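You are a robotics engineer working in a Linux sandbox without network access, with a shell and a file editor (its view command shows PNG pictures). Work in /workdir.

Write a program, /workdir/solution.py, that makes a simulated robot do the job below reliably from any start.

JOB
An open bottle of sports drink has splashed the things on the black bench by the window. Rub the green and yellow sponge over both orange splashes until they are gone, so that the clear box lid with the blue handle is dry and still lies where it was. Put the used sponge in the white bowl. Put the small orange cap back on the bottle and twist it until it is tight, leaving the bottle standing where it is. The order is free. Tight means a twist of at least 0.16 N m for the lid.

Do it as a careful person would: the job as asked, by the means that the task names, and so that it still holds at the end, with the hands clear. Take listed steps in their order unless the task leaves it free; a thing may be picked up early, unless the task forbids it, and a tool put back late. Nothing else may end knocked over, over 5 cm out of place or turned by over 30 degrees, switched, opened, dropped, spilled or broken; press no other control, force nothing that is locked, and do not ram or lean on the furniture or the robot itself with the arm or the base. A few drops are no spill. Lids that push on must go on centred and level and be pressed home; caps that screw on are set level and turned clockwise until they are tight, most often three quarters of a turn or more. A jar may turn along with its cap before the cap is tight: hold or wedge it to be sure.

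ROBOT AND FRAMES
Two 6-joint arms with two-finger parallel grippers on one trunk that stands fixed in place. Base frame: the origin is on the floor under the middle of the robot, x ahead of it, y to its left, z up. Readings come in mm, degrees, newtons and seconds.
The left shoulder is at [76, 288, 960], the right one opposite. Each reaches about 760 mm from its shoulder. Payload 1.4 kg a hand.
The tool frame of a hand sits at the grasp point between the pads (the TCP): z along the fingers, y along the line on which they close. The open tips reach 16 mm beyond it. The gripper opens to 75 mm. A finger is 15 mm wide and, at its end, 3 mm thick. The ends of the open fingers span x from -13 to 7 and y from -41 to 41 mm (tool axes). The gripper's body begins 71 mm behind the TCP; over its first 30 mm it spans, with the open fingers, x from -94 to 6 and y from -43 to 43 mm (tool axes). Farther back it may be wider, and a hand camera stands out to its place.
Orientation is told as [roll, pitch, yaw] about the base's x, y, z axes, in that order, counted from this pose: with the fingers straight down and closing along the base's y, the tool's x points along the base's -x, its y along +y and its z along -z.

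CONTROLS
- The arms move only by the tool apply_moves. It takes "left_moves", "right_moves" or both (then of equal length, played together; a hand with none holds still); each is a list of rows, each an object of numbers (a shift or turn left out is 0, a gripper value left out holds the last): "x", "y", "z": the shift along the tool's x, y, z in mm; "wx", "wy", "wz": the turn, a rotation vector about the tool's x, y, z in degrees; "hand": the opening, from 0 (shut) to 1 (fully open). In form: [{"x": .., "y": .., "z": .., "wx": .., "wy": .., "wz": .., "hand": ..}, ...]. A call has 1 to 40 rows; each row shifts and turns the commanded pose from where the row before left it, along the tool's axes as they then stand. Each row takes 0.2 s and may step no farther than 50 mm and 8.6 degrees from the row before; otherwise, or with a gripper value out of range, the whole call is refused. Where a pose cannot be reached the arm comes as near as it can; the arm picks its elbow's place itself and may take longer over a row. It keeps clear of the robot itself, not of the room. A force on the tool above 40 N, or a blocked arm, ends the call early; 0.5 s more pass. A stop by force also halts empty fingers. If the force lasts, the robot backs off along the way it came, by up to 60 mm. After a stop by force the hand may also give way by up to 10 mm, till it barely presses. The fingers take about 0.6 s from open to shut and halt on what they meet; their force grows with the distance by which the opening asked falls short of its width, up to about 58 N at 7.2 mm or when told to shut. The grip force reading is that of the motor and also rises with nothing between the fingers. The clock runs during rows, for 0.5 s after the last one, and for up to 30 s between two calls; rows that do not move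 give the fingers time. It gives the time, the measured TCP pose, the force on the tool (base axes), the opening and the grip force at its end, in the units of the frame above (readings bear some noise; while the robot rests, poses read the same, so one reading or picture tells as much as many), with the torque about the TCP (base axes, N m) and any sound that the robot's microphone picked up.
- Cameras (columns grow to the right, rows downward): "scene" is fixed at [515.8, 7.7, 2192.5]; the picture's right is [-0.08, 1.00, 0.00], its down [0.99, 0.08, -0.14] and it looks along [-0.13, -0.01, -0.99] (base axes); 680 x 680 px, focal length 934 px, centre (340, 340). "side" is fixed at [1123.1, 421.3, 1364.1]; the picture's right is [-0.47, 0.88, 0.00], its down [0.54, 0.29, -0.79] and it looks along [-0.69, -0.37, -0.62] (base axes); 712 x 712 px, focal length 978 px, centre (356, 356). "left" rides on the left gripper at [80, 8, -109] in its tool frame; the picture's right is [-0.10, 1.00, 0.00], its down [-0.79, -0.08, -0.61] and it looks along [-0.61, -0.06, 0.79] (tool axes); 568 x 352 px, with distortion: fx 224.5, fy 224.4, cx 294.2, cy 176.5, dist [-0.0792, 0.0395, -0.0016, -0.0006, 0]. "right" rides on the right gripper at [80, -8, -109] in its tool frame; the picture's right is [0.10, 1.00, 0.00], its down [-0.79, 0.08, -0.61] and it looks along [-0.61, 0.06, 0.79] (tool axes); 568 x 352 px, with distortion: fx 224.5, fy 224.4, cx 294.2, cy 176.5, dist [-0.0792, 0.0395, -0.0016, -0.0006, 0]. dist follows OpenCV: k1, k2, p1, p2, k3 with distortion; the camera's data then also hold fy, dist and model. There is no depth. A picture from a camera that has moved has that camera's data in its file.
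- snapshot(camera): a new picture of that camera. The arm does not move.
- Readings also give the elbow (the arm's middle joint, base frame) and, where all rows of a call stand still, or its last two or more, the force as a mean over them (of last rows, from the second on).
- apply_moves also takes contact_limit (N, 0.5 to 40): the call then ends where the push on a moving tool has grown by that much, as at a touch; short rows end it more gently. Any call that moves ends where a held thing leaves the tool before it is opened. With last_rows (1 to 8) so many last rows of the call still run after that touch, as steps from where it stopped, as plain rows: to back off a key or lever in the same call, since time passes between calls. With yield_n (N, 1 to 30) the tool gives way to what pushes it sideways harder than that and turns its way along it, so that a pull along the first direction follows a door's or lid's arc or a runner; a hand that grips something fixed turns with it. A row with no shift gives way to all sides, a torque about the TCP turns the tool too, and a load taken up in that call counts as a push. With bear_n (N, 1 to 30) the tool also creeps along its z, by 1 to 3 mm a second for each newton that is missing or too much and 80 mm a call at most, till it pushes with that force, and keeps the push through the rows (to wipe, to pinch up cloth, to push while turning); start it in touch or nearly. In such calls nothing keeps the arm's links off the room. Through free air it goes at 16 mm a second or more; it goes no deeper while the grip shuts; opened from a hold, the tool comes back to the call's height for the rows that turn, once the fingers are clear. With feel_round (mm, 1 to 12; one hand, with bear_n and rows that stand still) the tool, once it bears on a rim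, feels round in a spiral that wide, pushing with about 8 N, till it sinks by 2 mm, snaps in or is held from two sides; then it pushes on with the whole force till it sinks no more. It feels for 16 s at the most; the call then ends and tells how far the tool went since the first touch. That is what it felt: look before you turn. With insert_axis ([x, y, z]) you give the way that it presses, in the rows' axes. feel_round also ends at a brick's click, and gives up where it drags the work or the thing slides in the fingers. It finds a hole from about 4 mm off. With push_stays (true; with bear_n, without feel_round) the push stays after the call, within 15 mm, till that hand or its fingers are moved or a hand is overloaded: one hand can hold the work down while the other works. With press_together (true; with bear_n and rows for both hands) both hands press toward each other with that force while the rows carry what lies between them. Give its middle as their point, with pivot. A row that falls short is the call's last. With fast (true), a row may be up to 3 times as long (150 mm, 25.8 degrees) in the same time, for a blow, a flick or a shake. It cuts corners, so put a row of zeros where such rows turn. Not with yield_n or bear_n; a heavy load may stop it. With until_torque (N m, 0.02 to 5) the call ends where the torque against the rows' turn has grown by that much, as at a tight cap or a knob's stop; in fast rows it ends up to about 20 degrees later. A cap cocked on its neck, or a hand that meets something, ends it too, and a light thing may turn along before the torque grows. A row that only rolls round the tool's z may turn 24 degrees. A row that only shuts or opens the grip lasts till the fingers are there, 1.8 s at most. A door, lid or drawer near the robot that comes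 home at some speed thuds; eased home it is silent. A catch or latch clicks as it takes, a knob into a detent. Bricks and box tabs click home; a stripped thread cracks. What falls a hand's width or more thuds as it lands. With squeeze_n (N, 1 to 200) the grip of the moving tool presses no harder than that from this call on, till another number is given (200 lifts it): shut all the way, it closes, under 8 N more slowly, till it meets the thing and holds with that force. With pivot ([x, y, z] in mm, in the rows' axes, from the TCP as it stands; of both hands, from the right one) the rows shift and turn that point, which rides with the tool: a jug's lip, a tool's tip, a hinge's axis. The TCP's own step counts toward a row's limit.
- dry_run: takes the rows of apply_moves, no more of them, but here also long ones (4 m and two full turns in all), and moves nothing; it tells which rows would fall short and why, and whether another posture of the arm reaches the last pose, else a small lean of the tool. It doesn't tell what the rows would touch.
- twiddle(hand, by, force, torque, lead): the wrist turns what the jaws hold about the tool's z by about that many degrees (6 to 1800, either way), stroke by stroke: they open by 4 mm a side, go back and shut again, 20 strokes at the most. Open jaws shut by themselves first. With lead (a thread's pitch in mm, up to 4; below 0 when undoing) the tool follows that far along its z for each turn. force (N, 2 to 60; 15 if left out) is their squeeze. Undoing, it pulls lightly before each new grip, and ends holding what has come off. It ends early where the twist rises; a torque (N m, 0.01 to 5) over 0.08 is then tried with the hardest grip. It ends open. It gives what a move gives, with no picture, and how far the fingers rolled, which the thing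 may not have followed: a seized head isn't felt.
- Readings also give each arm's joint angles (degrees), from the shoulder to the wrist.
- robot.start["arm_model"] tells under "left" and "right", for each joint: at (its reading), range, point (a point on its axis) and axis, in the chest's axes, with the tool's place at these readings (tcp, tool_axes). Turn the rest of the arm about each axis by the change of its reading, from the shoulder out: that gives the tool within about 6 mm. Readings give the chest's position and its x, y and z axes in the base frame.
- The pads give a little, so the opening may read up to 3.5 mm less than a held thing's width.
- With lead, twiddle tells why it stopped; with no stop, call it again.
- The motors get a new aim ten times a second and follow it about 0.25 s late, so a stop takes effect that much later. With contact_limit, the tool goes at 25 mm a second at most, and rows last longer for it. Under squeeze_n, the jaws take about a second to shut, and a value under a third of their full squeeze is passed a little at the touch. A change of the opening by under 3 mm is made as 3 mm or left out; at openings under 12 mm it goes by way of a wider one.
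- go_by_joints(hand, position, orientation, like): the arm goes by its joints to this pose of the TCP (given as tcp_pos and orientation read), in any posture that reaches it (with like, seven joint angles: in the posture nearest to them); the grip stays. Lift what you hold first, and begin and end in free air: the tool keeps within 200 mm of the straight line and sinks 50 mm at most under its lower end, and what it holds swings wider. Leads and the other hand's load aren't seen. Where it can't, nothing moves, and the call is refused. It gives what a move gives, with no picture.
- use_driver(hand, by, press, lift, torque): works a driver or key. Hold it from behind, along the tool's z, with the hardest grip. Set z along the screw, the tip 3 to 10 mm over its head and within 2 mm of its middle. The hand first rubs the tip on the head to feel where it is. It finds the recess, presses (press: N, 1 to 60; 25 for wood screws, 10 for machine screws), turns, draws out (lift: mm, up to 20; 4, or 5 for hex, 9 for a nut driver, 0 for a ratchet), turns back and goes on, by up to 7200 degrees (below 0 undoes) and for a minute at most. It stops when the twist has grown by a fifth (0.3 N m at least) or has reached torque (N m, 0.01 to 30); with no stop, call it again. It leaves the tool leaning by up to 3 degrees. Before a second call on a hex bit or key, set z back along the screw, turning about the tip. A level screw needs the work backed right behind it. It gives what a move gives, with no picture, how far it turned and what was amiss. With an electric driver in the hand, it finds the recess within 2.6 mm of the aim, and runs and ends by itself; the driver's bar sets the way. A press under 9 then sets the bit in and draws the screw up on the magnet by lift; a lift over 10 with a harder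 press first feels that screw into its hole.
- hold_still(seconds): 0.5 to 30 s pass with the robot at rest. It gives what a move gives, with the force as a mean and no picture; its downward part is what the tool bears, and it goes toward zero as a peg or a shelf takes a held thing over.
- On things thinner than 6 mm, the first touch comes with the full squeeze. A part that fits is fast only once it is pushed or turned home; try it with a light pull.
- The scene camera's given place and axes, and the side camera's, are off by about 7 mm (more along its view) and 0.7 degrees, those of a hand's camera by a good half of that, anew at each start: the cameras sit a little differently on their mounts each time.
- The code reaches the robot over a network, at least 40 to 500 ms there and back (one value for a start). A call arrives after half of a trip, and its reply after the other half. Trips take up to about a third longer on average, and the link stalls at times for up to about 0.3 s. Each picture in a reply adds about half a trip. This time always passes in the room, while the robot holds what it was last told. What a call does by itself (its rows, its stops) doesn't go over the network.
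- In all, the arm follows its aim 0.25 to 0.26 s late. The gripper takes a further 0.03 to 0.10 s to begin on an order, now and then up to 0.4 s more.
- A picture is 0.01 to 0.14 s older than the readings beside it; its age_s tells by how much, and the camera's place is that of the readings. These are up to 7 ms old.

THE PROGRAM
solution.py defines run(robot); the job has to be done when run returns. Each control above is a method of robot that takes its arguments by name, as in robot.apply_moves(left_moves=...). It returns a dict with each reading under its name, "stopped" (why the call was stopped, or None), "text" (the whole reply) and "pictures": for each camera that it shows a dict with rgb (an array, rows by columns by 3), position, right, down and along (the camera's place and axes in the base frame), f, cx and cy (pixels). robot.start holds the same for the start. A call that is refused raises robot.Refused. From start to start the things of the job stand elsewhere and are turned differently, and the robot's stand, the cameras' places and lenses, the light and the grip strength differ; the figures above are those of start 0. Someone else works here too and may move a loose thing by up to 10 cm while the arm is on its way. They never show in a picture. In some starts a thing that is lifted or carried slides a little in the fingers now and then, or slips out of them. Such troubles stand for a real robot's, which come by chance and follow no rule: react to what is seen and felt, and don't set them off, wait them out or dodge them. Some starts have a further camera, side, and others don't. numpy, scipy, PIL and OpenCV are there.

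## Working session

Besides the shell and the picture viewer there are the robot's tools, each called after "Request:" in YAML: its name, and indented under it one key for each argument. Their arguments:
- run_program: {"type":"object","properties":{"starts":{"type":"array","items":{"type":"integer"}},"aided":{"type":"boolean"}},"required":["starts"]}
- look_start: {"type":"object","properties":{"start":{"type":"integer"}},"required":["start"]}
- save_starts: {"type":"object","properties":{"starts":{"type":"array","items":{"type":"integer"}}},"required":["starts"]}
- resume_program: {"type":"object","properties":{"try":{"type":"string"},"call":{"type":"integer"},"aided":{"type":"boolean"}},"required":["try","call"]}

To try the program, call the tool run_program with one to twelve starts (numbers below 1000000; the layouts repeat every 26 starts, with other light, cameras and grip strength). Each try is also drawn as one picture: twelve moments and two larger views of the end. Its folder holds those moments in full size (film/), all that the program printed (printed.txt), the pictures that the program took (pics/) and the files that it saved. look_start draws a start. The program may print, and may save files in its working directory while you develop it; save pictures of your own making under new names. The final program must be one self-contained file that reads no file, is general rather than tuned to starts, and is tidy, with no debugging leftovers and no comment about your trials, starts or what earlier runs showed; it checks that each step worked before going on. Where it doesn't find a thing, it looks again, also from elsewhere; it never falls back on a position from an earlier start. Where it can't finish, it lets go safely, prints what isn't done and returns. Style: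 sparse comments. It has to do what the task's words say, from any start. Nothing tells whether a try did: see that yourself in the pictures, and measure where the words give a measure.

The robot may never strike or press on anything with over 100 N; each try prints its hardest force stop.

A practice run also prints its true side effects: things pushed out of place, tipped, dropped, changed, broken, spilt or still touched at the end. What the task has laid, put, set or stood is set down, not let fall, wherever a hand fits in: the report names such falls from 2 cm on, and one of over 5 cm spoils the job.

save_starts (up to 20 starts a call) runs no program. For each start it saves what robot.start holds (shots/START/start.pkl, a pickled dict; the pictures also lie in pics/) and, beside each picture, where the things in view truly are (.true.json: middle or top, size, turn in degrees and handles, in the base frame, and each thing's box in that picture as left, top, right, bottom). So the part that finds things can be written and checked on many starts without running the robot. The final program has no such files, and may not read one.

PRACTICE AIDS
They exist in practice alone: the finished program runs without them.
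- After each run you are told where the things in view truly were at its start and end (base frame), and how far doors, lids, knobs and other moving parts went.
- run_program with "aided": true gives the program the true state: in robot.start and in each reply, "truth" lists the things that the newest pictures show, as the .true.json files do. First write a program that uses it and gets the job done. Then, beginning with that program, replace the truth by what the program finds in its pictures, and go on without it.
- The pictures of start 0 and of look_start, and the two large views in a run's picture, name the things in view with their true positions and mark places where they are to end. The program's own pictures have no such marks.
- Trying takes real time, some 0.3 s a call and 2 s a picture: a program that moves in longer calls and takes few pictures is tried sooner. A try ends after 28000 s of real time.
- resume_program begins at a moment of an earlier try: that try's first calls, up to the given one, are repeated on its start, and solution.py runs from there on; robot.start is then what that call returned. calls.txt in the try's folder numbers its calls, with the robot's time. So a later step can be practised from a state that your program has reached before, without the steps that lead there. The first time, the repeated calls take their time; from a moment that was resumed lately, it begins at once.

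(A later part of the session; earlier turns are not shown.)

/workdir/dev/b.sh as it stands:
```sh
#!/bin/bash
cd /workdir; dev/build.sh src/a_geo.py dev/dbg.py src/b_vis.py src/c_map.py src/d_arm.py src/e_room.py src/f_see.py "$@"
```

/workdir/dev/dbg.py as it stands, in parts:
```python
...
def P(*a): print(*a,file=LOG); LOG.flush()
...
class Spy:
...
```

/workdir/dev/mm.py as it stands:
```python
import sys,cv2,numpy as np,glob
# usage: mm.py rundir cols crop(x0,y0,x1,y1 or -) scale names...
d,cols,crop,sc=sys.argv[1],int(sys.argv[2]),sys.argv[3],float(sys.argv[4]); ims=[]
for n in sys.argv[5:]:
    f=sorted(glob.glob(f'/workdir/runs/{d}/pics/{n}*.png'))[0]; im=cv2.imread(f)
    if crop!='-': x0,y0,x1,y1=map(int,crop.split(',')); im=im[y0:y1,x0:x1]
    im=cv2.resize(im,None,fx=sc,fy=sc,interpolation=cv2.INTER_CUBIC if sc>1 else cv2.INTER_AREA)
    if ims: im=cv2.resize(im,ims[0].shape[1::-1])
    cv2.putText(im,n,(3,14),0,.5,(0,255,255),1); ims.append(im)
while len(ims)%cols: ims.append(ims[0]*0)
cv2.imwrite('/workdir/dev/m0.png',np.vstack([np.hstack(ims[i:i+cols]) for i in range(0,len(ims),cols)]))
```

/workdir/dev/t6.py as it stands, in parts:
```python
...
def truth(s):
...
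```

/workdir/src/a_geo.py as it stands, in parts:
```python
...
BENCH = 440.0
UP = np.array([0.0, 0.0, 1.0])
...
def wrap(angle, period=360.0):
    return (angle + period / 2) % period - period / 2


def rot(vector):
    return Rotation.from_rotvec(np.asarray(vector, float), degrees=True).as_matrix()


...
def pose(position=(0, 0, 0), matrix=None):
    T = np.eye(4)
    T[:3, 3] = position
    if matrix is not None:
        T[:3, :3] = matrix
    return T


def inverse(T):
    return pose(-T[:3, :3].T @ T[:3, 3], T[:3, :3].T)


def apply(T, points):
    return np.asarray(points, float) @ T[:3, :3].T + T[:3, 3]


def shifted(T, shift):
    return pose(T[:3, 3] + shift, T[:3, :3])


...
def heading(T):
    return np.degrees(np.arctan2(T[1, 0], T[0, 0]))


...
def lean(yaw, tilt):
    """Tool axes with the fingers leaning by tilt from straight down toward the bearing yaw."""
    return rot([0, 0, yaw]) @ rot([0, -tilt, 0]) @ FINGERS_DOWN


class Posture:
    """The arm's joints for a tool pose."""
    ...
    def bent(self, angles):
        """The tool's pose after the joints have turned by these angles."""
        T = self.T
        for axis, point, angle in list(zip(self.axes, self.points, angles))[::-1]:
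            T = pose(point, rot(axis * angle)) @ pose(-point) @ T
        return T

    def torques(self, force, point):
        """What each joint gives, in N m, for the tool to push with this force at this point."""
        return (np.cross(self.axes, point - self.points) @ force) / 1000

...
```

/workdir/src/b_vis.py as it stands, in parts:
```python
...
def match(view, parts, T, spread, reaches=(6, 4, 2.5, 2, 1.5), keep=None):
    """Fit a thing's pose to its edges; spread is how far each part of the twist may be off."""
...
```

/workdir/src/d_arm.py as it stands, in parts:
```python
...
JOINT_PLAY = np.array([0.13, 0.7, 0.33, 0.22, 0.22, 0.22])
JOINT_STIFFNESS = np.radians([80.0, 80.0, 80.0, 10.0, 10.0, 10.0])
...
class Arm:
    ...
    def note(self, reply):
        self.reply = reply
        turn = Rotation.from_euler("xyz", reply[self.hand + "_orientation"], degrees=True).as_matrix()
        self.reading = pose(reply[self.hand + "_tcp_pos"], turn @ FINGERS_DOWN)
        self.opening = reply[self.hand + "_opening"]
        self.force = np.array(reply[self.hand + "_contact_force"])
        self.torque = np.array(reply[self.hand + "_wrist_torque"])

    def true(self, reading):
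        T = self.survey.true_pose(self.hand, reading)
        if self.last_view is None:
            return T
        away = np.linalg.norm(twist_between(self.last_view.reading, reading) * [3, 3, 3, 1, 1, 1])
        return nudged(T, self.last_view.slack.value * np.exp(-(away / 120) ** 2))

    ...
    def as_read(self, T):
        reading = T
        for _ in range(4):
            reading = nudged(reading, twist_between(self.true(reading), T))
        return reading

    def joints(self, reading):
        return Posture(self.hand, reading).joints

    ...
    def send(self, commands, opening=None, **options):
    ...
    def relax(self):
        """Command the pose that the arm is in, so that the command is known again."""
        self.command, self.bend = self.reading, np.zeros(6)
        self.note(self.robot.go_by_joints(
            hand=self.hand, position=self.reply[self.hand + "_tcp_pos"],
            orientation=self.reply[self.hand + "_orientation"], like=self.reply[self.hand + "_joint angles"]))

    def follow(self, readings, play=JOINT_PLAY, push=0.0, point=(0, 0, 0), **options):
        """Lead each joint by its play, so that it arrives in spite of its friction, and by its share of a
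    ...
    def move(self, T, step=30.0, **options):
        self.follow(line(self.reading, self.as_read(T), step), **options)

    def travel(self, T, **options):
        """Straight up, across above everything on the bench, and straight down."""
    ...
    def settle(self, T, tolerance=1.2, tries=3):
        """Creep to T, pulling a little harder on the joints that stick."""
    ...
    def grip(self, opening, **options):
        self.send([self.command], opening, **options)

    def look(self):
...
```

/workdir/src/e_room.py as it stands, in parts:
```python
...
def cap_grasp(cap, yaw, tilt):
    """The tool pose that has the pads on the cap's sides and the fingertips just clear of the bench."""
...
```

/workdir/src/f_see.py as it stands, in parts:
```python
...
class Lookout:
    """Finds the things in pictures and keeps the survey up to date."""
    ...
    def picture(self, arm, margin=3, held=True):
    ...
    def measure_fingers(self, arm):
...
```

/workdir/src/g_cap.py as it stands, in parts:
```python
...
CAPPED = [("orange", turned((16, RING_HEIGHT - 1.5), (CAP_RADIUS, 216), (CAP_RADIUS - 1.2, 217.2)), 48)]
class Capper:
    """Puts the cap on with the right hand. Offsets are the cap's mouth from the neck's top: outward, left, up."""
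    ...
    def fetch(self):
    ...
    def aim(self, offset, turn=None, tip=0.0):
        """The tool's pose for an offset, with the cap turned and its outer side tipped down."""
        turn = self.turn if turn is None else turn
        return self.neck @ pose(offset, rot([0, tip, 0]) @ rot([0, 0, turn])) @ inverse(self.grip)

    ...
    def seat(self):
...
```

```bash
cd /workdir; for s in 3 20; do echo == $s; grep "   turn\|recentre\|SEAT\|TORQ\|grasp" runs/019_start$s/log.txt | cut -c1-150; done; grep "TORQ\|recentre\|SEAT\|turn end\|turn seated" runs/019_start{16,9}/log.txt
```

```text
== 3
grasp (20.8, np.float64(30.763674179470073), 10, 35)
SEAT 0 False [ 3.3  8.3 -0. ]
SEAT 1 False [-6.7 -9.   0. ]
SEAT 2 False [4.3 6.  0. ]
SEAT 3 True [-2.6 -0.5 -5.2]
   turn seated [-2.6 -0.5 -5.2] F [-4.7  1.9  7.6] M -0.02 [503.0, -321.0, 657.0] [503.0, -317.0] yaw -159.0 rel -39.0 tilt 16 0
   turn 0 30.0 [-11.7  -1.5 -10.8] F [-0.9  2.  28.8] M 0.05 [503.0, -321.0, 656.0] [503.0, -317.0] yaw -159.0 rel -40.0 tilt 17 0
   turn 8 30.0 [-13.8  -2.1 -11.5] F [ 1.2 -0.1 30.4] M 0.27 [502.0, -321.0, 656.0] [503.0, -317.0] yaw -160.0 rel -45.0 tilt 17 0
   turn 16 30.0 [-15.1   0.3 -11.7] F [ 1.7 -2.  30.1] M 0.27 [502.0, -321.0, 656.0] [503.0, -317.0] yaw -160.0 rel -53.0 tilt 18 0
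   turn 24 30.0 [-17.3   1.5 -11.6] F [ 0.3 -1.2 31.9] M 0.21 [502.0, -321.0, 656.0] [503.0, -317.0] yaw -160.0 rel -61.0 tilt 17 0
   turn 32 30.0 [-18.    2.4 -11.9] F [ 0.6 -1.8 31.4] M 0.28 [502.0, -320.0, 656.0] [503.0, -317.0] yaw -160.0 rel -69.0 tilt 17 0
   turn 40 30.0 [-18.7   3.4 -12.2] F [ 0.6 -3.1 32.6] M 0.22 [501.0, -319.0, 656.0] [503.0, -317.0] yaw -160.0 rel -77.0 tilt 16 0
   turn 48 30.0 [-19.    4.  -12.6] F [-1.4 -3.1 34. ] M 0.17 [502.0, -319.0, 656.0] [503.0, -317.0] yaw -160.0 rel -85.0 tilt 15 0
   turn 56 30.0 [-17.6   5.4 -13.8] F [-0.9 -0.1 33.3] M 0.08 [503.0, -317.0, 654.0] [503.0, -317.0] yaw -160.0 rel -93.0 tilt 5 0
== 20
grasp (np.float64(7.433977307020979), np.float64(14.133977307020979), 10, 30)
SEAT 0 False [3.9 0.6 0. ]
SEAT 1 True [-0.1  1.1 -6.5]
   turn seated [-0.1  1.1 -6.5] F [ 1.1 -0.2  7.2] M 0.05 [492.0, -288.0, 653.0] [492.0, -288.0] yaw -13.0 rel 178.0 tilt 0 0
   turn 0 30.0 [ -4.9  -0.8 -11.8] F [ 0.1 -0.2 27.3] M -0.02 [492.0, -288.0, 653.0] [492.0, -288.0] yaw -13.0 rel 179.0 tilt 0 0
   turn 8 30.0 [ -5.5   0.1 -12.2] F [ 2.4 -0.7 28.8] M 0.11 [492.0, -288.0, 653.0] [491.0, -288.0] yaw -13.0 rel 171.0 tilt 0 0
   turn 16 30.0 [ -7.4   0.8 -12.8] F [ 2.6 -2.8 28.5] M 0.09 [491.0, -288.0, 653.0] [491.0, -288.0] yaw -13.0 rel 163.0 tilt 0 0
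   turn 24 30.0 [-11.4   0.9 -15.8] F [-1.8 -0.2 30.5] M 0.01 [492.0, -288.0, 653.0] [491.0, -288.0] yaw -13.0 rel 155.0 tilt 0 0
   turn 32 30.0 [-11.8   1.4 -16.3] F [-0.6 -1.1 30.4] M 0.14 [492.0, -288.0, 653.0] [492.0, -288.0] yaw -13.0 rel 147.0 tilt 0 0
   turn 40 30.0 [-12.2   1.7 -16.3] F [ 0.6 -1.6 32. ] M 0.18 [492.0, -288.0, 653.0] [492.0, -288.0] yaw -13.0 rel 139.0 tilt 0 0
   turn 48 30.0 [-12.9   1.9 -16.5] F [ 0.8 -2.  31.9] M 0.15 [492.0, -288.0, 652.0] [492.0, -288.0] yaw -13.0 rel 131.0 tilt 0 0
   turn 56 30.0 [-12.9   2.3 -16.3] F [ 0.  -2.6 31.5] M 0.16 [492.0, -288.0, 652.0] [492.0, -288.0] yaw -13.0 rel 123.0 tilt 0 0
   turn 64 30.0 [-12.6   2.4 -16.3] F [ 1.4 -1.6 30.9] M 0.08 [493.0, -287.0, 652.0] [492.0, -288.0] yaw -13.0 rel 115.0 tilt 0 0
   turn 72 30.0 [-12.6   2.6 -16.4] F [ 0.3 -2.3 32.5] M 0.14 [493.0, -287.0, 652.0] [492.0, -288.0] yaw -14.0 rel 108.0 tilt 0 0
   turn 80 30.0 [-12.1   2.4 -16.3] F [-0.7 -0.5 31.6] M 0.12 [494.0, -287.0, 652.0] [493.0, -288.0] yaw -14.0 rel 100.0 tilt 1 1
   turn 88 30.0 [-12.3   2.5 -16.5] F [-1.5 -1.5 31.7] M 0.14 [494.0, -287.0, 652.0] [493.0, -288.0] yaw -14.0 rel 92.0 tilt 1 1
   turn 96 30.0 [-12.1   2.7 -16.6] F [ 0.5 -1.3 33.9] M 0.12 [494.0, -287.0, 652.0] [493.0, -287.0] yaw -14.0 rel 84.0 tilt 1 1
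   turn 104 30.0 [-12.1   2.7 -16.9] F [-4.  -0.3 33. ] M 0.05 [494.0, -287.0, 652.0] [493.0, -287.0] yaw -14.0 rel 76.0 tilt 1 1
   turn 112 30.0 [-12.5   3.  -17.1] F [-3.8 -0.9 34.4] M 0.14 [493.0, -287.0, 652.0] [492.0, -287.0] yaw -14.0 rel 68.0 tilt 1 0
   turn 120 30.0 [-12.    2.3 -17.2] F [-2.7 -0.9 33.2] M 0.12 [493.0, -287.0, 652.0] [492.0, -288.0] yaw -14.0 rel 60.0 tilt 1 0
   turn 128 30.0 [-11.8   2.2 -17.4] F [-3.1 -1.  32.9] M 0.1 [493.0, -287.0, 652.0] [492.0, -287.0] yaw -14.0 rel 52.0 tilt 1 0
   turn 136 30.0 [-11.9   2.1 -17.5] F [-1.  -0.4 32.5] M 0.13 [493.0, -287.0, 652.0] [492.0, -287.0] yaw -14.0 rel 44.0 tilt 0 0
   turn 144 30.0 [-11.7   2.7 -17.7] F [-3.  -0.9 31. ] M 0.1 [492.0, -287.0, 651.0] [492.0, -287.0] yaw -14.0 rel 36.0 tilt 0 0
   turn 152 30.0 [-10.4   2.8 -17.8] F [-2.1 -0.7 30.5] M 0.13 [492.0, -287.0, 651.0] [492.0, -288.0] yaw -14.0 rel 28.0 tilt 0 0
   turn 160 30.0 [ -9.3   2.7 -18.1] F [-1.9 -1.2 30.3] M 0.06 [492.0, -287.0, 651.0] [492.0, -287.0] yaw -14.0 rel 20.0 tilt 0 0
   turn 168 30.0 [ -8.4   2.5 -18.3] F [-2.1 -1.2 29.9] M 0.09 [492.0, -287.0, 651.0] [492.0, -287.0] yaw -14.0 rel 12.0 tilt 0 0
   turn 168 10 [ -1.4   1.8 -10.1] F [ 0.1 -0.1 13.4] M 0.03 [492.0, -287.0, 651.0] [492.0, -287.0] yaw -14.0 rel 11.0 tilt 0 0
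   turn 0 0 [-0.6  0.1 -8.2] F [-5.8 -1.1  6.5] M -0.01 [492.0, -287.0, 651.0] [492.0, -287.0] yaw -14.0 rel 11.0 tilt 0 0
recentre 0.83 [-0.2  0.7] -11.830556843172829
   turn open 0 [ -0.2  -0.4 -12. ] F [-0.6  0.7  0.3] M -0.06 [492.0, -288.0, 651.0] [492.0, -288.0] yaw -14.0 rel 11.0 tilt 0 0
   turn shut 0 [  0.3  -0.4 -12. ] F [-2.5  1.   2. ] M -0.03 [492.0, -288.0, 651.0] [492.0, -288.0] yaw -14.0 rel 11.0 tilt 0 0
   turn 0 30.0 [ -5.   -1.9 -18.7] F [ 1.1  0.5 26.6] M -0.02 [492.0, -287.0, 651.0] [492.0, -287.0] yaw -15.0 rel 12.0 tilt 0 0
   turn 8 30.0 [ -5.   -1.7 -18.8] F [ 2.7 -0.9 28.9] M 0.09 [492.0, -288.0, 651.0] [492.0, -287.0] yaw -15.0 rel 5.0 tilt 0 0
   turn 16 30.0 [ -7.   -0.4 -19.4] F [ 1.2 -1.  28.4] M 0.14 [492.0, -288.0, 651.0] [492.0, -288.0] yaw -15.0 rel -3.0 tilt 0 0
   turn 24 30.0 [ -8.9   0.8 -20.7] F [ 1.3 -1.1 29.4] M 0.12 [492.0, -288.0, 651.0] [492.0, -288.0] yaw -15.0 rel -12.0 tilt 0 0
   turn 32 30.0 [-10.3   1.  -22.3] F [ 1.5 -0.8 28.3] M 0.16 [493.0, -288.0, 651.0] [493.0, -288.0] yaw -15.0 rel -19.0 tilt 1 0
   turn 40 30.0 [-11.2   0.8 -22.5] F [-1.8 -0.6 30.3] M 0.13 [493.0, -288.0, 651.0] [493.0, -288.0] yaw -15.0 rel -27.0 tilt 1 0
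   turn 48 30.0 [-10.8   1.2 -22.6] F [ 1.1 -1.1 31.3] M 0.15 [494.0, -288.0, 651.0] [493.0, -287.0] yaw -15.0 rel -35.0 tilt 1 0
   turn 56 30.0 [-11.    1.4 -22.2] F [-1.1 -0.7 31.5] M 0.2 [494.0, -287.0, 651.0] [493.0, -287.0] yaw -15.0 rel -43.0 tilt 1 1
   turn 64 30.0 [-10.5   0.9 -22.4] F [-3.  -1.8 32.3] M 0.19 [495.0, -288.0, 651.0] [493.0, -288.0] yaw -15.0 rel -51.0 tilt 1 1
   turn 72 30.0 [-10.    0.8 -22.3] F [ 1.1 -0.4 31.9] M 0.1 [495.0, -288.0, 651.0] [494.0, -288.0] yaw -16.0 rel -58.0 tilt 1 1
   turn 80 30.0 [ -9.6   0.8 -22.3] F [-0.6 -1.  32. ] M 0.17 [496.0, -287.0, 651.0] [494.0, -287.0] yaw -16.0 rel -66.0 tilt 1 1
   turn 88 30.0 [ -9.7   1.7 -22.5] F [-0.7 -0.5 31.9] M 0.21 [496.0, -287.0, 650.0] [494.0, -287.0] yaw -17.0 rel -73.0 tilt 1 1
   turn 96 30.0 [ -9.5   2.5 -22.6] F [-4.  0. 33.] M 0.17 [496.0, -285.0, 650.0] [495.0, -285.0] yaw -24.0 rel -73.0 tilt 1 1
   turn 104 30.0 [ -8.    4.9 -22.5] F [-1.  -0.4 31.3] M 0.26 [497.0, -283.0, 650.0] [496.0, -282.0] yaw -31.0 rel -74.0 tilt 1 1
   turn 112 30.0 [ -6.2   5.8 -22.6] F [-0.3 -0.2 30. ] M 0.22 [499.0, -281.0, 650.0] [498.0, -280.0] yaw -39.0 rel -74.0 tilt 1 1
   turn 120 30.0 [ -4.8   6.4 -22.8] F [-0.3  0.7 29.7] M 0.19 [500.0, -280.0, 650.0] [500.0, -279.0] yaw -47.0 rel -73.0 tilt 1 0
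   turn 128 30.0 [ -1.9   6.8 -23.2] F [-0.1 -0.7 29.1] M 0.26 [503.0, -279.0, 650.0] [503.0, -279.0] yaw -55.0 rel -74.0 tilt 1 0
   turn 136 30.0 [  0.7   6.1 -23.4] F [ 1.4  0.9 27.2] M 0.18 [505.0, -280.0, 650.0] [505.0, -280.0] yaw -61.0 rel -76.0 tilt 1 0
   turn 144 30.0 [  3.9   4.5 -23.3] F [-0.5  0.8 27.7] M 0.2 [508.0, -282.0, 650.0] [508.0, -282.0] yaw -70.0 rel -75.0 tilt 1 0
   turn 152 30.0 [  6.1   2.7 -22.8] F [-0.1 -1.2 28. ] M 0.18 [509.0, -284.0, 650.0] [510.0, -284.0] yaw -78.0 rel -75.0 tilt 1 0
   turn 160 30.0 [  8.1   2.  -22.2] F [-0.8 -1.6 28.8] M 0.22 [510.0, -287.0, 650.0] [510.0, -287.0] yaw -86.0 rel -76.0 tilt 1 0
   turn 168 30.0 [ 10.2  -0.4 -20.3] F [-0.3 -2.2 28.1] M 0.23 [509.0, -289.0, 650.0] [510.0, -290.0] yaw -95.0 rel -75.0 tilt 1 0
   turn 168 10 [ 14.6  -1.3 -15.2] F [3.9 0.2 9.4] M 0.09 [509.0, -290.0, 650.0] [510.0, -290.0] yaw -96.0 rel -75.0 tilt 1 0
   turn 0 0 [ 14.3  -2.7 -13.2] F [-4.  -2.   2.7] M 0.05 [508.0, -289.0, 650.0] [509.0, -290.0] yaw -96.0 rel -75.0 tilt 1 1
recentre 0.61 [14.5 19.6] -14.0636865605812
   turn open 0 [ -0.1  -1.2 -13.8] F [-3.3  0.6  1.4] M 0.02 [511.0, -290.0, 650.0] [511.0, -290.0] yaw -96.0 rel -75.0 tilt 0 0
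   turn shut 0 [  2.8  -1.  -13.7] F [ 3.6 -1.  -0.5] M 0.04 [508.0, -290.0, 650.0] [509.0, -290.0] yaw -96.0 rel -75.0 tilt 1 1
runs/019_start16/log.txt:SEAT 0 False [ 3.2  1.9 -0. ]
runs/019_start16/log.txt:SEAT 1 True [-3.5  0.1 -6.2]
runs/019_start16/log.txt:   turn seated [-3.5  0.1 -6.2] F [0.6 0.3 7.1] M 0.01 [433.0, -364.0, 653.0] [434.0, -364.0] yaw -129.0 rel -67.0 tilt 1 1
runs/019_start16/log.txt:recentre 0.94 [-0.9  0.8] -8.059248573128698
runs/019_start16/log.txt:TORQUES [0.06, 0.09, 0.06, 0.08, 0.09, 0.09, 0.13, 0.07, 0.06, 0.06, 0.14, 0.1, 0.13, 0.06, 0.06, 0.1, 0.09, 0.11, 0.06, 0.09, 0.1, 0.05, 0.09, 0.05, 0.09, 0.05, 0.06, 0.12, 0.13, 0.08, 0.14, 0.29, 0.33, 0.34]
runs/019_start16/log.txt:   turn end [-0.5 -0.7 28.7] F [ 3.2 -1.6 -2.1] M 0.01 [435.0, -364.0, 650.0] [435.0, -364.0] yaw -132.0 rel 26.0 tilt 0 0
runs/019_start9/log.txt:SEAT 0 False [ 3.8  1.  -0. ]
runs/019_start9/log.txt:SEAT 1 True [-4.5 -1.  -6.5]
runs/019_start9/log.txt:   turn seated [-4.5 -1.  -6.5] F [-1.   0.3  9.7] M 0.03 [401.0, -279.0, 653.0] [402.0, -279.0] yaw -30.0 rel -121.0 tilt 1 0
runs/019_start9/log.txt:recentre 0.46 [-2.2  1.7] -8.641819240288491
runs/019_start9/log.txt:TORQUES [0.04, 0.08, 0.09, 0.08, 0.1, 0.08, 0.06, 0.12, 0.07, 0.09, 0.11, 0.12, 0.13, 0.09, 0.11, 0.11, 0.08, 0.11, 0.14, 0.14, 0.14, 0.08, 0.09, 0.04, 0.06, 0.09, 0.09, 0.07, 0.12, 0.11, 0.2, 0.21, 0.3]
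runs/019_start9/log.txt:   turn end [-1.8  0.1 25.4] F [ 2.1 -0.7 -1.8] M 0.06 [402.0, -278.0, 650.0] [402.0, -278.0] yaw -32.0 rel -21.0 tilt 0 0
```

```bash
cd /workdir; sed -n '/^truth/,/STATE/p' runs/019_start3/log.txt | cut -c1-190 | grep -v "^#.*snap"
```

```text
truth {'bowl': ([451.0, -83.0, 463.0], 1.0), 'sponge': ([448.0, 71.0, 456.0], None), 'bottle': ([503.0, -317.0, 546.0], -159.0), 'cap': ([580.0, -200.0, 447.0], 90.0), 'lid': ([520.0, 330.0,
grasp (20.8, np.float64(30.763674179470073), 10, 35)
#16  r 9  t30 [567.7 -204.7 764.3] [0.2 -29.9 12.7] F [-4.6 -0.4 1.6] M [-0.04 0.06 -0.03] op 54.8 0.1   
#17  r 10  t33 [566.2 -205.8 571.5] [0.1 -29.7 12.6] F [-3.6 0 2.7] M [0.01 0.09 -0.03] op 54.8 0.0   
    pred cap 1.0 37 37 [-0.   0.   0.5  7.6 -0.3 -3.7]
#19  r 7  t35 [570.5 -205.5 482.1] [0 -30.1 12.9] F [-6.3 0.5 4.5] M [0 -0.01 -0.01] op 54.8 0.1   
    pred cap 0.92 37 40 [-0.   0.  -0.2  5.9  1.  -6.1]
#21  r 10  t38 [572.1 -205.5 450.1] [0.4 -29.9 13] F [-7.8 -0.5 8.8] M [0.01 -0.13 -0.12] op 54.8 0.0   
    pred cap 0.95 38 40 [ 0.   0.1  0.3  7.7  1.7 -6.4]
#23  r 5  t40 [573.4 -205.4 447.8] [0.4 -29.9 13] F [-2.7 0.3 2.3] M [0.02 0 -0.04] op 54.8 0.1   
#24  r 2  t41 [573.9 -206.6 447.7] [0.3 -29.9 12.9] F [-2.3 0.3 3] M [-0.02 -0.03 -0.02] op 54.8 0.0   
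#25  r 1 {'squeeze_n': 40.0} t43 [571.3 -207.4 445] [0.2 -29.3 13.1] F [-0.4 0.8 0.1] M [-0.02 0 -0.02] op 28.8 31.8   
#27  r 6  t45 [563.5 -208.7 460.3] [0.2 -28.4 13.1] F [-1.6 -0.1 -1.8] M [0.02 -0.02 -0.03] op 28.8 32.0   
#28  r 14  t49 [564.2 -209.4 759.2] [0.2 -28.4 13.1] F [0.2 1.1 -1.6] M [-0.01 -0.06 -0.04] op 28.8 31.5  (580,-201,757,89,0) (503,-317,546,-159,0) 
#29  r 8  t51 [486.6 -311.9 760.5] [0.3 -29.1 1] F [3.1 0.2 -2] M [0.01 0.04 -0.03] op 28.8 31.5  (504,-311,760,77,1) (503,-317,546,-159,0) 
#30  r 6  t53 [487 -312.5 693.9] [0.3 -28.9 1] F [-3.9 0.9 3.4] M [0.01 0.07 -0.08] op 28.8 31.6  (504,-312,694,77,1) (503,-317,546,-159,0) 
    pred bottle 0.88 35 40 [ 0.6  0.7  0.1  0.3 -2.2 -3.1]
#32  r 12  t56 [493.1 -322.3 696.8] [4.2 -32.4 40.2] F [-3.8 1.3 1.4] M [-0.06 0 -0.06] op 28.8 31.9  (505,-312,693,119,1) (503,-317,546,-159,0) 
    pred bottle 0.88 35 40 [-0.2  0.4 -0.1  0.3 -0.9 -1.1]
#34  r 12  t59 [501.8 -325.1 704.5] [4.6 -36.9 81.2] F [1.1 0.3 -0.3] M [-0.06 0.07 -0.05] op 28.8 31.9  (500,-310,692,161,2) (503,-317,546,-159,0) 
    pred bottle 0.92 37 40 [-0.3  0.3 -0.1  2.  -0.8 -0.7]
#36  r 8  t62 [508.2 -326.5 678.7] [4.2 -37 81.7] F [-3.9 1.9 0.8] M [-0.03 0.07 0.03] op 28.8 31.2  (506,-311,667,162,2) (503,-317,546,-159,0) 
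   sight 0.54 30 [0.7 0.  0.2] [ 1.5 -1.5]
#38  r 8  t64 [508.3 -326.4 671.5] [4.5 -37 81.6] F [-5 1.4 3] M [-0.04 0.04 0] op 28.8 32.0  (506,-311,660,162,2) (503,-317,547,-159,0) 
#39  r 3  t65 [508 -326.6 671.4] [4.5 -37.1 81.5] F [-1.1 1.1 3.1] M [-0.05 0 0] op 28.8 31.1  (506,-311,660,162,2) (503,-317,547,-159,0) 
   bear [3.  1.2 2.9]
#40  r 3  t66 [507.9 -326.5 671.4] [4.5 -37.2 81.5] F [-2 1 4] M [-0.08 -0.02 0.02] op 28.8 31.0  (506,-311,660,162,2) (503,-317,547,-159,0) 
   bear [2.8 1.3 2.9]
   sight 0.61 24 [ 0.5  6.7 -2.9] [-0.2 -0.2]
SEAT 0 False [ 3.3  8.3 -0. ]
#42  r 8  t69 [504.2 -325 677.8] [5.2 -37 80.9] F [2.8 -0.5 -2.1] M [0.04 -0.09 -0.02] op 28.6 31.2  (502,-311,666,161,2) (503,-317,546,-159,0) 
#43  r 9  t71 [516.7 -334.1 684.7] [17.8 -35.6 73.8] F [5.2 -1.3 -0.5] M [0.08 0.01 -0.02] op 28.6 31.1  (522,-320,677,161,8) (503,-317,546,-159,0) 
   sight 1.0 19 [-0.2 -0.1 -0.2] [-4.9 -6.7]
#45  r 6  t73 [510.5 -339.4 682.7] [18.2 -35.4 73.5] F [3.1 0 -1.7] M [0.06 -0.04 -0.04] op 28.6 31.2  (501,-323,667,161,11) (503,-317,546,-159,0) 
#46  r 5  t75 [510.5 -339.8 683] [18.3 -35.4 73.4] F [2.1 -0.5 -2.1] M [0.02 -0.03 -0.07] op 28.6 30.9  (501,-323,668,161,11) (503,-317,546,-159,0) 
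#47  r 2  t76 [510.8 -339.5 683.5] [18.2 -35.4 73.4] F [6.5 -0.4 -4.5] M [0.03 -0.07 -0.01] op 28.6 31.6  (501,-323,668,161,11) (503,-317,546,-159,0) 
#48  r 2  t77 [511.1 -339.7 683.9] [18.3 -35.4 73.4] F [-4.1 1.3 -1.5] M [0.03 -0.06 -0.01] op 28.6 31.2  (501,-323,669,161,11) (503,-317,546,-159,0) 
   start [8.3 1.7 8.1]
#49  r 13  t80 [502 -339 677.3] [17.2 -35.5 74] F [4.1 -1.5 -0.2] M [0.01 -0.01 -0.01] op 28.6 31.3  (496,-323,662,161,10) (503,-317,546,-159,0) 
   hooked [-0.8  1.9  1.9]
#50  r 3  t82 [502.4 -339.5 677] [17.4 -35.6 74.2] F [-3 1.4 4.5] M [0.08 -0.04 -0.02] op 28.6 30.8  (497,-324,662,161,10) (503,-317,546,-159,0) 
   bear [-0.5  1.4  1.5]
#51  r 3  t83 [499.4 -338.8 674.7] [12 -36.6 77] F [-6.6 3 2] M [0.05 -0.05 -0.01] op 28.6 31.2  (496,-324,661,161,6) (503,-317,547,-159,0) 
   bear [-2.2  2.   0.7]
#52  r 3  t84 [498.7 -339 672.8] [8.6 -37.1 79.1] F [4.9 -1 1.1] M [-0.02 -0.02 -0.02] op 28.6 31.0  (496,-324,660,162,4) (503,-317,546,-159,0) 
   bear [-2.2  1.7 -0.3]
#53  r 3  t85 [497.1 -338.9 670.9] [4.4 -37.5 81.5] F [0.5 -0.5 1.9] M [0.03 -0.08 0.04] op 28.6 31.1  (496,-324,659,161,4) (503,-317,546,-159,0) 
   bear [-2.8  1.7 -1. ]
#54  r 3  t87 [497.2 -339.6 670.4] [5.1 -37.2 80.9] F [-3.3 0.7 6.9] M [0.13 -0.19 -0.02] op 28.6 30.7  (496,-324,659,161,7) (503,-317,546,-159,0) 
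   bear [-2.8  0.9 -1.7]
   sight 0.5 23 [-0.4 -3.9  1.7] [3.9 5.8]
SEAT 1 False [-6.7 -9.   0. ]
#56  r 8  t89 [495.7 -338.8 676.7] [4.3 -37.4 81.4] F [3.5 -1.5 -3.3] M [-0.04 -0.02 0.02] op 28.6 30.1  (494,-324,665,161,7) (503,-317,546,-159,0) 
#57  r 11  t92 [517.1 -330.8 684.5] [17.4 -35.3 73.8] F [3.3 -2.7 0.5] M [0.02 -0.04 0.01] op 28.6 30.7  (512,-317,671,161,11) (503,-317,546,-159,0) 
   sight 0.67 29 [0.2 0.1 0.2] [6.5 2.6]
#59  r 5  t94 [520.2 -328.3 682.9] [18.3 -35.1 73.3] F [1.9 -1.7 -0.7] M [0.06 0.04 0.02] op 28.3 30.2  (507,-312,669,161,12) (503,-317,546,-159,0) 
#60  r 2  t95 [519.5 -328.7 681.3] [18.2 -35.2 73.6] F [-0.6 0.6 0.9] M [0.03 0.06 -0.03] op 28.3 30.1  (506,-312,667,161,12) (503,-317,546,-159,0) 
#61  r 2  t96 [517 -328.6 677.9] [19.1 -35.2 73] F [3.7 -0.7 -0.7] M [-0.01 0.05 0] op 28.3 30.2  (502,-311,664,161,13) (503,-317,546,-159,0) 
#62  r 6  t98 [521.3 -330 685.5] [17.5 -35.1 73.8] F [-4.2 0.9 -1.1] M [-0.02 -0.04 -0.01] op 28.3 29.9  (505,-312,671,161,12) (503,-317,546,-159,0) 
   start [ 8.9 -0.5 11.8]
#63  r 13  t101 [514.7 -329.7 680] [16.4 -35.4 74.4] F [4.2 -1.6 0.3] M [0.02 0.1 -0.06] op 28.3 30.2  (508,-313,666,161,11) (503,-317,546,-159,0) 
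   hooked [ 2.3 -0.6  6.7]
#64  r 3  t102 [511.1 -327.9 676.9] [17.4 -35.1 74.2] F [1.8 0.3 2.8] M [-0.01 -0.03 -0.01] op 28.3 29.8  (505,-313,662,161,12) (503,-317,546,-159,0) 
   bear [-1.7  1.1  3.4]
#65  r 3  t104 [509.6 -328 674.8] [12.1 -36.1 77] F [-9.3 2.1 3.2] M [0.07 -0.06 -0.01] op 28.3 29.9  (506,-313,662,161,8) (503,-317,546,-159,0) 
   bear [-2.1  0.9  2.8]
#66  r 3  t105 [510.2 -328.5 673.5] [8.4 -36.6 79.2] F [2.4 -1.6 0.6] M [0.06 -0.05 -0.03] op 28.3 29.6  (508,-313,661,161,6) (503,-317,546,-159,0) 
   bear [-0.8  0.4  2.5]
#67  r 3  t106 [509.1 -328.9 672] [4.6 -36.8 81.2] F [2.5 0.1 1.8] M [-0.05 -0.03 -0.03] op 28.3 29.2  (508,-313,661,161,5) (503,-317,546,-159,0) 
   bear [-1.  -0.1  2.1]
#68  r 3  t107 [508.6 -329.1 671.7] [4.9 -36.8 81.3] F [-0.4 0.9 6.4] M [-0.06 -0.05 0.03] op 28.3 29.6  (508,-313,660,161,3) (503,-317,546,-159,0) 
   bear [-1.7 -0.4  1.7]
   sight 1.0 26 [ 0.2  4.1 -1.7] [-6.1 -2. ]
SEAT 2 False [4.3 6.  0. ]
#70  r 8  t110 [504.6 -327.6 678.5] [5.3 -37.2 81] F [1.3 -0.5 -2.3] M [-0.02 -0.01 -0.05] op 28.3 29.7  (503,-312,667,161,3) (503,-317,546,-159,0) 
#71  r 9  t112 [516 -335.2 686.4] [17.6 -35.5 73.7] F [4.4 -0.8 0.1] M [0.05 0.04 0.01] op 28.3 29.4  (514,-320,674,161,9) (503,-317,546,-159,0) 
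   sight 1.0 30 [ 0.1 -0.  -0.1] [ 2.6 -1.8]
#73  r 5  t114 [515.3 -335.8 684.7] [18.1 -35.5 73.4] F [-0.2 1 1.1] M [0.02 0.04 -0.02] op 28.3 29.5  (505,-319,670,161,11) (503,-317,546,-159,0) 
#74  r 5  t116 [515.7 -336 683.8] [17.9 -35.5 73.5] F [-1.9 1.2 0.5] M [0.03 -0.01 -0.02] op 28.3 29.5  (505,-319,669,161,11) (503,-317,546,-159,0) 
#75  r 5  t117 [517 -336.1 684] [17.8 -35.5 73.6] F [0.9 -0.6 0.2] M [0.03 0 -0.07] op 28.3 29.1  (506,-319,669,161,10) (503,-317,546,-159,0) 
#76  r 2  t118 [517 -336.1 683.9] [17.8 -35.5 73.6] F [1.6 -0.1 0.6] M [-0.01 0.01 0.01] op 28.3 29.6  (506,-319,669,161,10) (503,-317,546,-159,0) 
   start [7.7 1.  8.4]
#77  r 13  t122 [508 -335.8 677.1] [17.4 -35.3 74] F [4.7 -0.8 0] M [-0.1 0.03 -0.03] op 28.3 29.2  (501,-319,662,161,10) (503,-317,546,-159,0) 
   hooked [-1.5  0.8  1.7]
#78  r 3  t123 [508.2 -336.1 676.7] [17.8 -35.3 73.7] F [-4.5 1.3 4.9] M [0.05 -0.04 -0.05] op 28.3 29.4  (502,-319,662,161,11) (503,-317,546,-159,0) 
   bear [-1.3  0.5  1.3]
#79  r 3  t124 [504.6 -335.4 674.3] [12.1 -36.6 76.9] F [-9.2 3.9 1.4] M [0.07 -0.08 -0.03] op 28.3 29.3  (501,-320,661,161,7) (503,-317,546,-159,0) 
   bear [-3.8  1.1  0.5]
#80  r 3  t125 [505 -337.5 669.4] [8.6 -36.3 79.2] F [4.3 -1.4 -0.7] M [0.09 0.07 -0.02] op 27.9 28.1  (503,-322,658,162,15) (503,-316,547,-159,0) 
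   bear [-2.4 -1.3 -3.7]
#81  r 3  t127 [504.3 -337.7 668.6] [5 -36.9 80.9] F [7.7 -2.5 0.4] M [0.01 0.07 0.02] op 27.9 32.6  (503,-322,658,161,15) (503,-317,547,-159,0) 
   bear [-2.2 -1.5 -3.3]
#82  r 3  t128 [503.9 -336.7 666.6] [4.8 -37 81.1] F [-4.7 1.9 7.6] M [0.05 -0.03 -0.02] op 27.9 31.7  (503,-321,657,162,16) (503,-317,547,-159,0) 
   bear [-2.6 -0.5 -5.2]
   sight 0.38 20 [-1.4  2.6 -1.3] [-2.4  2.2]
SEAT 3 True [-2.6 -0.5 -5.2]
STATE 83
```

```bash
cd /workdir; ls runs/019_start3/pics/*.png | xargs -n1 basename | tr '\n' ' '; echo; ls runs/019_start20/pics/*.png | xargs -n1 basename | tr '\n' ' '; grep grasp runs/019_start*/log.txt; grep "pred cap" runs/019_start{20,16,9}/log.txt | cut -c1-100
```

```text
000_left.png 000_right.png 000_scene.png 000_side.png 005_right.png 007_right.png 011_right.png 013_right.png 016_right.png 018_right.png 022_right.png 024_right.png 027_right.png 031_right.png 038_right.png 041_right.png 043_right.png 046_right.png 050_right.png 054_right.png 068_right.png 072_right.png 085_right.png 089_right.png 102_right.png 
000_left.png 000_right.png 000_scene.png 000_side.png 005_right.png 007_right.png 011_right.png 014_right.png 017_right.png 019_right.png 023_right.png 026_right.png 028_right.png 032_right.png 038_right.png 041_right.png 043_right.png 046_right.png 051_right.png 055_right.png 065_right.png 099_right.png 131_right.png runs/019_start16/log.txt:grasp (29.0, np.float64(35.828369782606316), 0, 15)
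runs/019_start20/log.txt:grasp (np.float64(7.433977307020979), np.float64(14.133977307020979), 10, 30)
runs/019_start3/log.txt:grasp (20.8, np.float64(30.763674179470073), 10, 35)
runs/019_start9/log.txt:grasp (np.float64(2.9825933841511527), np.float64(12.082593384151153), -30, 0)
runs/019_start20/log.txt:    pred cap 1.0 40 40 [-0.1 -0.   1.   4.7  3.8 -1.1]
runs/019_start20/log.txt:    pred cap 0.85 34 40 [ 0.1  0.   0.5  0.2 -6.8 -0.4]
runs/019_start20/log.txt:    pred cap 1.0 40 40 [ 0.   0.1 -0.2  2.1 -2.6 -1.9]
runs/019_start20/log.txt:    pred cap 1.0 40 40 [ 0.   0.2  0.1  5.7  5.6 -1.3]
runs/019_start20/log.txt:    pred cap 1.0 40 40 [-0.   0.3 -0.1  3.3  2.8 -3. ]
runs/019_start20/log.txt:    pred cap 0.98 39 40 [-0.1  0.2 -0.   3.4  2.2 -2.7]
runs/019_start16/log.txt:    pred cap 1.0 40 40 [-0.1 -0.2 -0.1  3.7  7.2 -2.8]
runs/019_start16/log.txt:    pred cap 0.88 35 40 [ 0.1  0.   0.  -0.3 -6.  -0.3]
runs/019_start16/log.txt:    pred cap 1.0 40 40 [ 0.  -0.   0.   1.2 -2.5 -2.4]
runs/019_start16/log.txt:    pred cap 1.0 40 40 [ 0.1  0.1 -0.   5.6 -0.  -4. ]
runs/019_start16/log.txt:    pred cap 1.0 40 40 [ 0.1 -0.2  0.1  2.2  0.6 -3.7]
runs/019_start16/log.txt:    pred cap 0.95 38 40 [ 0.1 -0.3  0.6  2.8  0.9 -2.9]
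runs/019_start9/log.txt:    pred cap 0.97 30 31 [-0.1 -0.2  0.   7.2 -3.6 -0.3]
runs/019_start9/log.txt:    pred cap 0.72 29 40 [-0.   0.   0.2  4.7 -3.6  0.6]
runs/019_start9/log.txt:    pred cap 1.0 40 40 [ 0.  -0.2 -0.   0.7 -4.8 -2.8]
runs/019_start9/log.txt:    pred cap 0.98 39 40 [-0.2 -0.1  0.4  3.6 -2.3 -5.8]
runs/019_start9/log.txt:    pred cap 0.95 38 40 [-0.   0.   0.5  3.1 -1.5 -5.1]
runs/019_start9/log.txt:    pred cap 0.92 37 40 [-0.   0.1 -0.2  4.1 -1.  -5.2]
```

```bash
cd /workdir; python dev/mm.py 019_start3 4 214,90,394,250 1.8 027 031 038 046 050 054 068 072 085 089 102; cp dev/m0.png dev/m1.png;  python dev/mm.py 019_start20 4 214,90,394,250 1.8 028 032 038 046 051 055 065 099
```

```text
(no output)
```

View /workdir/dev/m1.png

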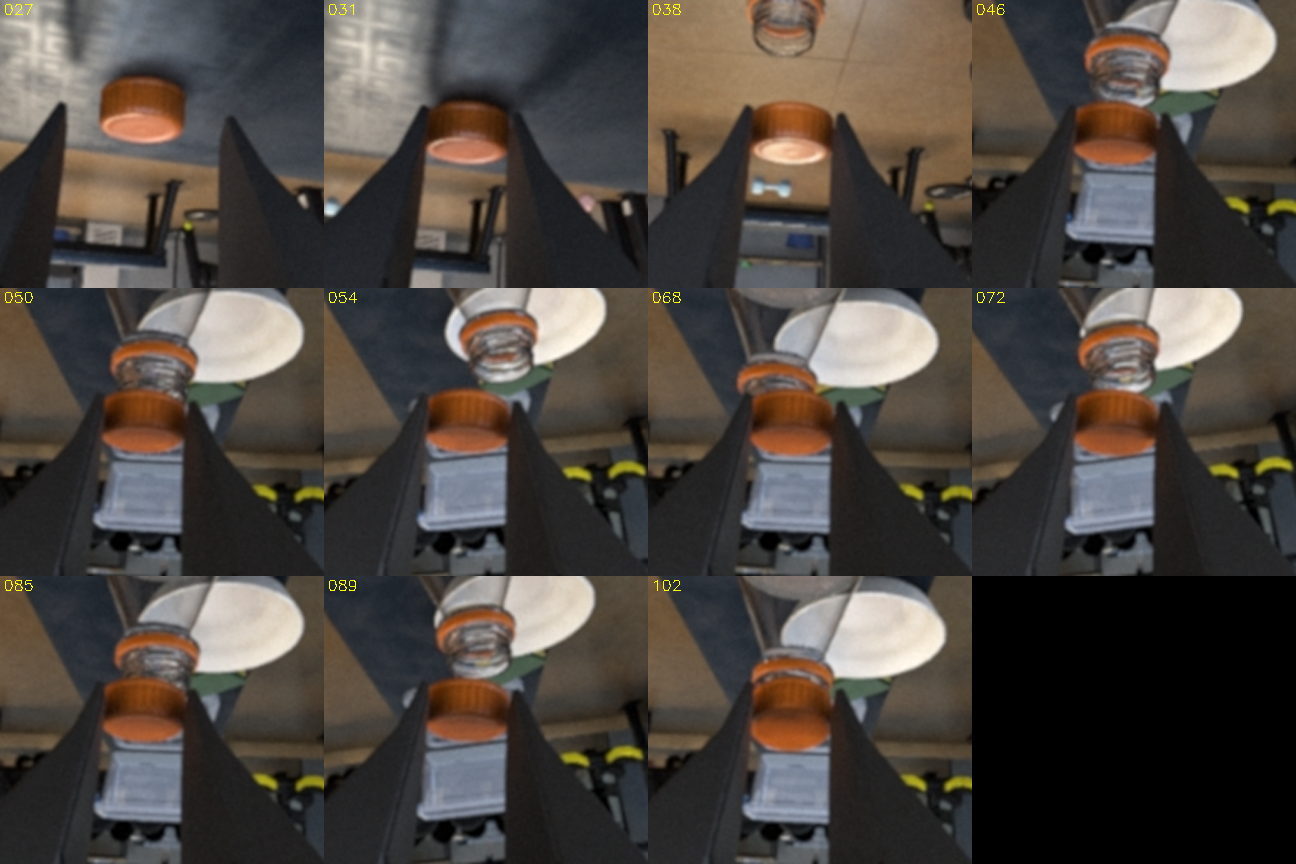

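```bash
cd /workdir; grep -n "r 1  t" runs/019_start20/log.txt | cut -c1-150 | tail -4
cat > dev/e15.py <<'E'
RESUME=('019_start20',75)
def survey_arm(L,hand):
    a=L.arms[hand]; m=np.array([1,1 if hand=='right' else -1,1]); s=m[1]
    a.travel(pose(np.array([430,-250,830])*m,lean(0,25)))
    for o in (75,30):
        a.grip(o); L.measure_fingers(a)
    a.grip(75)
    for p,y,t in [([400,-150,800],0,-20),([400,-150,800],70,0),([400,-150,800],-50,0),([420,-230,770],0,10)]:
        a.travel(pose(np.array(p)*m,lean(y*s,t))); P(L.look(a))

def run(robot):
    robot=Spy(robot); L=Lookout(robot); a=L.arms['right']; l=L.arms['left']; robot.arms=[a,l]
    l.travel(pose([330,330,850],lean(0,0)))
    survey_arm(L,'right')
    C=Capper(L); C.fetch(); robot.watch=['lid','orange sports drink bottle']; C.seat()
    def log(*tag):
        c,b=robot.truth['lid'],robot.truth['orange sports drink bottle']
        P('   turn',*tag,np.round(C.offset,1),'F',a.force,'M',a.torque,c['centre'][:2],b['centre'][:2],'yaw',b['yaw'],'rel',wrap(c['yaw']-b['yaw']),'tilt',b['tilt'])
    C.log=lambda *t:None
    a.relax(); C.stroke(165,[]); P('STATE',robot.n)
    a.relax()
    C.grip=inverse(cap_grasp(np.eye(4),0,17))
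    def bear(readings,force,play,ramp=None,extra=None):
        at=a.joints(a.reading); cmds=[]
        for k,r in enumerate(readings):
            p,T=Posture('right',r),a.true(r)
            w=Posture('right',T).torques(force*(1 if ramp is None else ramp[k]),apply(T,C.grip[:3,3]))/JOINT_STIFFNESS
            lead=play*np.clip((p.joints-at)/.1,-1,1)+(0 if extra is None else extra[k]); at=p.joints
            cmds.append(p.bent(w+lead)); a.bend=w
        a.send(cmds)
    def spun(T,deg):
        c=apply(T,C.grip[:3,3]); return pose(c,rot([0,0,-deg]))@pose(-c)@T
    def regrip(to):
        turn=heading(inverse(C.neck)@a.T@C.grip)
        a.move(shifted(a.T,25*UP),step=8)
        a.follow([a.as_read(C.aim([0,0,18],x)) for x in np.linspace(turn,to,int(abs(turn-to)/5)+8)])
        a.move(C.aim([0,0,-7],to),step=6)
        v=L.picture(a,1,held=False); m=match(v,CAPPED,pose([*C.neck[:2,3],BENCH]),np.array([0,0,0,4,4,0.]),(10,6,4,2.5,2,1.5)); P('recentre',round(m.quality,2),np.round((m.T-C.neck)[:2,3],1)); C.neck[:2,3]=m.T[:2,3]
        a.settle(C.aim([0,0,-7],to),1.5); a.grip(20,squeeze_n=40); log('shut')
    def stroke(n,retarget,play,dither=False,bias=(0,0)):
        F=C.neck[:3,:3]@[*bias,-30]; free=a.T
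        bear([a.reading]*4,F,0,[.3,.6,.85,1]); 
        if retarget:
            for _ in range(2): bear([a.reading]*2,F,0)
        log('press')
        if dither:
            amp=np.repeat([1.5,-1.3,1.1,-.9,.7,-.5,0],2); bear([a.reading]*len(amp),F,0,extra=amp[:,None]*JOINT_PLAY*[1,1,1,1,1,0]); bear([a.reading]*2,F,0); log('dither')
        for k in range(n):
            T,base=(a.T,0) if retarget else (shifted(free,(a.T[2,3]-free[2,3])*UP),8*k)
            bear([a.as_read(spun(T,base+x)) for x in (4,8)],F,play*JOINT_PLAY); log(k)
        if dither:
            for k in range(4): a.note(robot.hold_still(seconds=.5)); log('still')
        for s in (.5,.25,.1,0): bear([a.reading]*2,F*s,0)
        log('free'); a.grip(46)
    regrip(85); P('   turn V retarget play'); stroke(15,True,1)
    for name,k in [('fixed',(False,0)),('retarget',(True,0)),('retarget play dither',(True,1,True)),('out',(True,1,False,(1.5,0))),('in',(True,1,False,(-1.5,0))),('left',(True,1,False,(0,1.5))),('right',(True,1,False,(0,-1.5)))]:
        regrip(20); P('   turn V',name); stroke(4,*k)
E
grep "^#7[3-7]" runs/019_start20/log.txt | cut -c1-150; dev/b.sh src/g_cap.py dev/e15.py
```

```text
6:#5  r 1  t8 [427.9 -250.9 827.2] [-0.3 -24.5 0] F [-1.1 -0.2 0.4] M [0.01 -0.01 -0.01] op 30.4 0.0   
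9:#7  r 1  t10 [427.7 -251 827] [-0.3 -24.5 0] F [-1.5 -0.4 -0.3] M [-0.02 -0.05 0] op 74.9 0.0   
172:#77  r 1  t122 [496.4 -277.1 660.9] [3.8 -30.7 -83.1] F [-1.1 -0.7 2.8] M [0.01 0.06 0.01] op 46.4 0.0  (492,-288,651,-3,0) (492,-288,546,-14,0) 
227:#105  r 1  t162 [502.7 -279.1 658.8] [5.1 -31.6 -84.6] F [0.7 -0.8 1.4] M [-0.1 -0.02 -0.01] op 46.0 0.1  (510,-290,650,-171,0) (510,-290,547,-96,
#73  r 2  t117 [483.2 -275.9 654.1] [0.5 -29.3 -73] F [-1.9 -1.2 30.3] M [-0.06 -0.02 0.06] op 30.4 36.4  (492,-287,651,6,0) (492,-287,546,-14,0) 
#74  r 2  t118 [484.6 -275.9 653.8] [0.5 -29.4 -81] F [-2.1 -1.2 29.9] M [0.03 -0.02 0.09] op 30.4 36.1  (492,-287,651,-2,0) (492,-287,546,-14,0) 
#75  r 4  t119 [491.4 -276.1 662.5] [2 -30.2 -82] F [0.1 -0.1 13.4] M [0.07 0.1 0.03] op 30.4 36.7  (492,-287,651,-3,0) (492,-287,547,-14,0) 
#76  r 3  t121 [492.2 -277.6 664.4] [2.1 -30.7 -82.3] F [-5.8 -1.1 6.5] M [0.03 0.1 -0.01] op 30.4 36.6  (492,-287,651,-3,0) (492,-287,546,-14,0) 
#77  r 1  t122 [496.4 -277.1 660.9] [3.8 -30.7 -83.1] F [-1.1 -0.7 2.8] M [0.01 0.06 0.01] op 46.4 0.0  (492,-288,651,-3,0) (492,-288,546,-14,0) 
1049 solution.py
```

```bash
cd /workdir; sed -i "s/RESUME=('019_start20',75)/RESUME=('019_start20',77)/" dev/e15.py; dev/b.sh src/g_cap.py dev/e15.py; wc -l runs/019_start20/calls.txt; sed -n '76,79p' runs/019_start20/calls.txt | cut -c1-160
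```

```text
1049 solution.py
110 runs/019_start20/calls.txt
76 120.8 s apply_moves
77 122.0 s apply_moves
78 128.6 s apply_moves
79 128.9 s snapshot
```

Request:
resume_program:
  try: "019_start20"
  call: 77
  aided: true

```text
start 20: the program crashed; ended at 128 s after 3 calls; force stops 0; side effects: none; picture: runs/020_start20/film.png
truly, at the start (base frame, mm): sponge middle [488.0, 95.0, 456.0]; plastic bowl middle [519.0, -69.0, 463.0], turned -177.0 degrees; orange sports drink bottle middle [493.0, -288.0, 546.0], turned -12.0 degrees
truly, at the end (base frame, mm): sponge middle [488.0, 95.0, 456.0]; plastic bowl middle [519.0, -69.0, 463.0], turned -177.0 degrees; orange sports drink bottle middle [492.0, -288.0, 546.0], turned -14.0 degrees; lid middle [492.0, -288.0, 651.0], turned -3.0 degrees; bench box carry handle middle [533.0, 330.0, 458.0], turned to -0.0 degrees (shut 0.0, open 92.0); box lid middle [520.0, 330.0, 447.0], turned 90.0 degrees
truly, parts that move: bench box carry handle turns from 0 (shut) to 92 (open) degrees: -0 at the start, -0 to -0 on the way, -0 at the end
Traceback (most recent call last):
  File "solution.py", line 1047, in run
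    regrip(85); P('   turn V retarget play'); stroke(15,True,1)
    ~~~~~~^^^^
  File "solution.py", line 1028, in regrip
    a.follow([a.as_read(C.aim([0,0,18],x)) for x in np.linspace(turn,to,int(abs(turn-to)/5)+8)])
    ~~~~~~~~^^^^^^^^^^^^^^^^^^^^^^^^^^^^^^^^^^^^^^^^^^^^^^^^^^^^^^^^^^^^^^^^^^^^^^^^^^^^^^^^^^^^
  File "solution.py", line 598, in follow
    self.send(commands[k:k + 40], **options)
    ~~~~~~~~~^^^^^^^^^^^^^^^^^^^^^^^^^^^^^^^
  File "solution.py", line 570, in send
    reply = self.robot.apply_moves(**{self.hand + "_moves": rows}, **options)
  File "solution.py", line 162, in call
    else: r=getattr(s.r,name)(**k)
            ~~~~~~~~~~~~~~~~~^^^^^
Refused: row 1 steps farther than a row can; nothing moved
```

```bash
cd /workdir; grep "   turn\|recentre" runs/020_start20/log.txt | cut -c8-150
```

```text
(no output)
```

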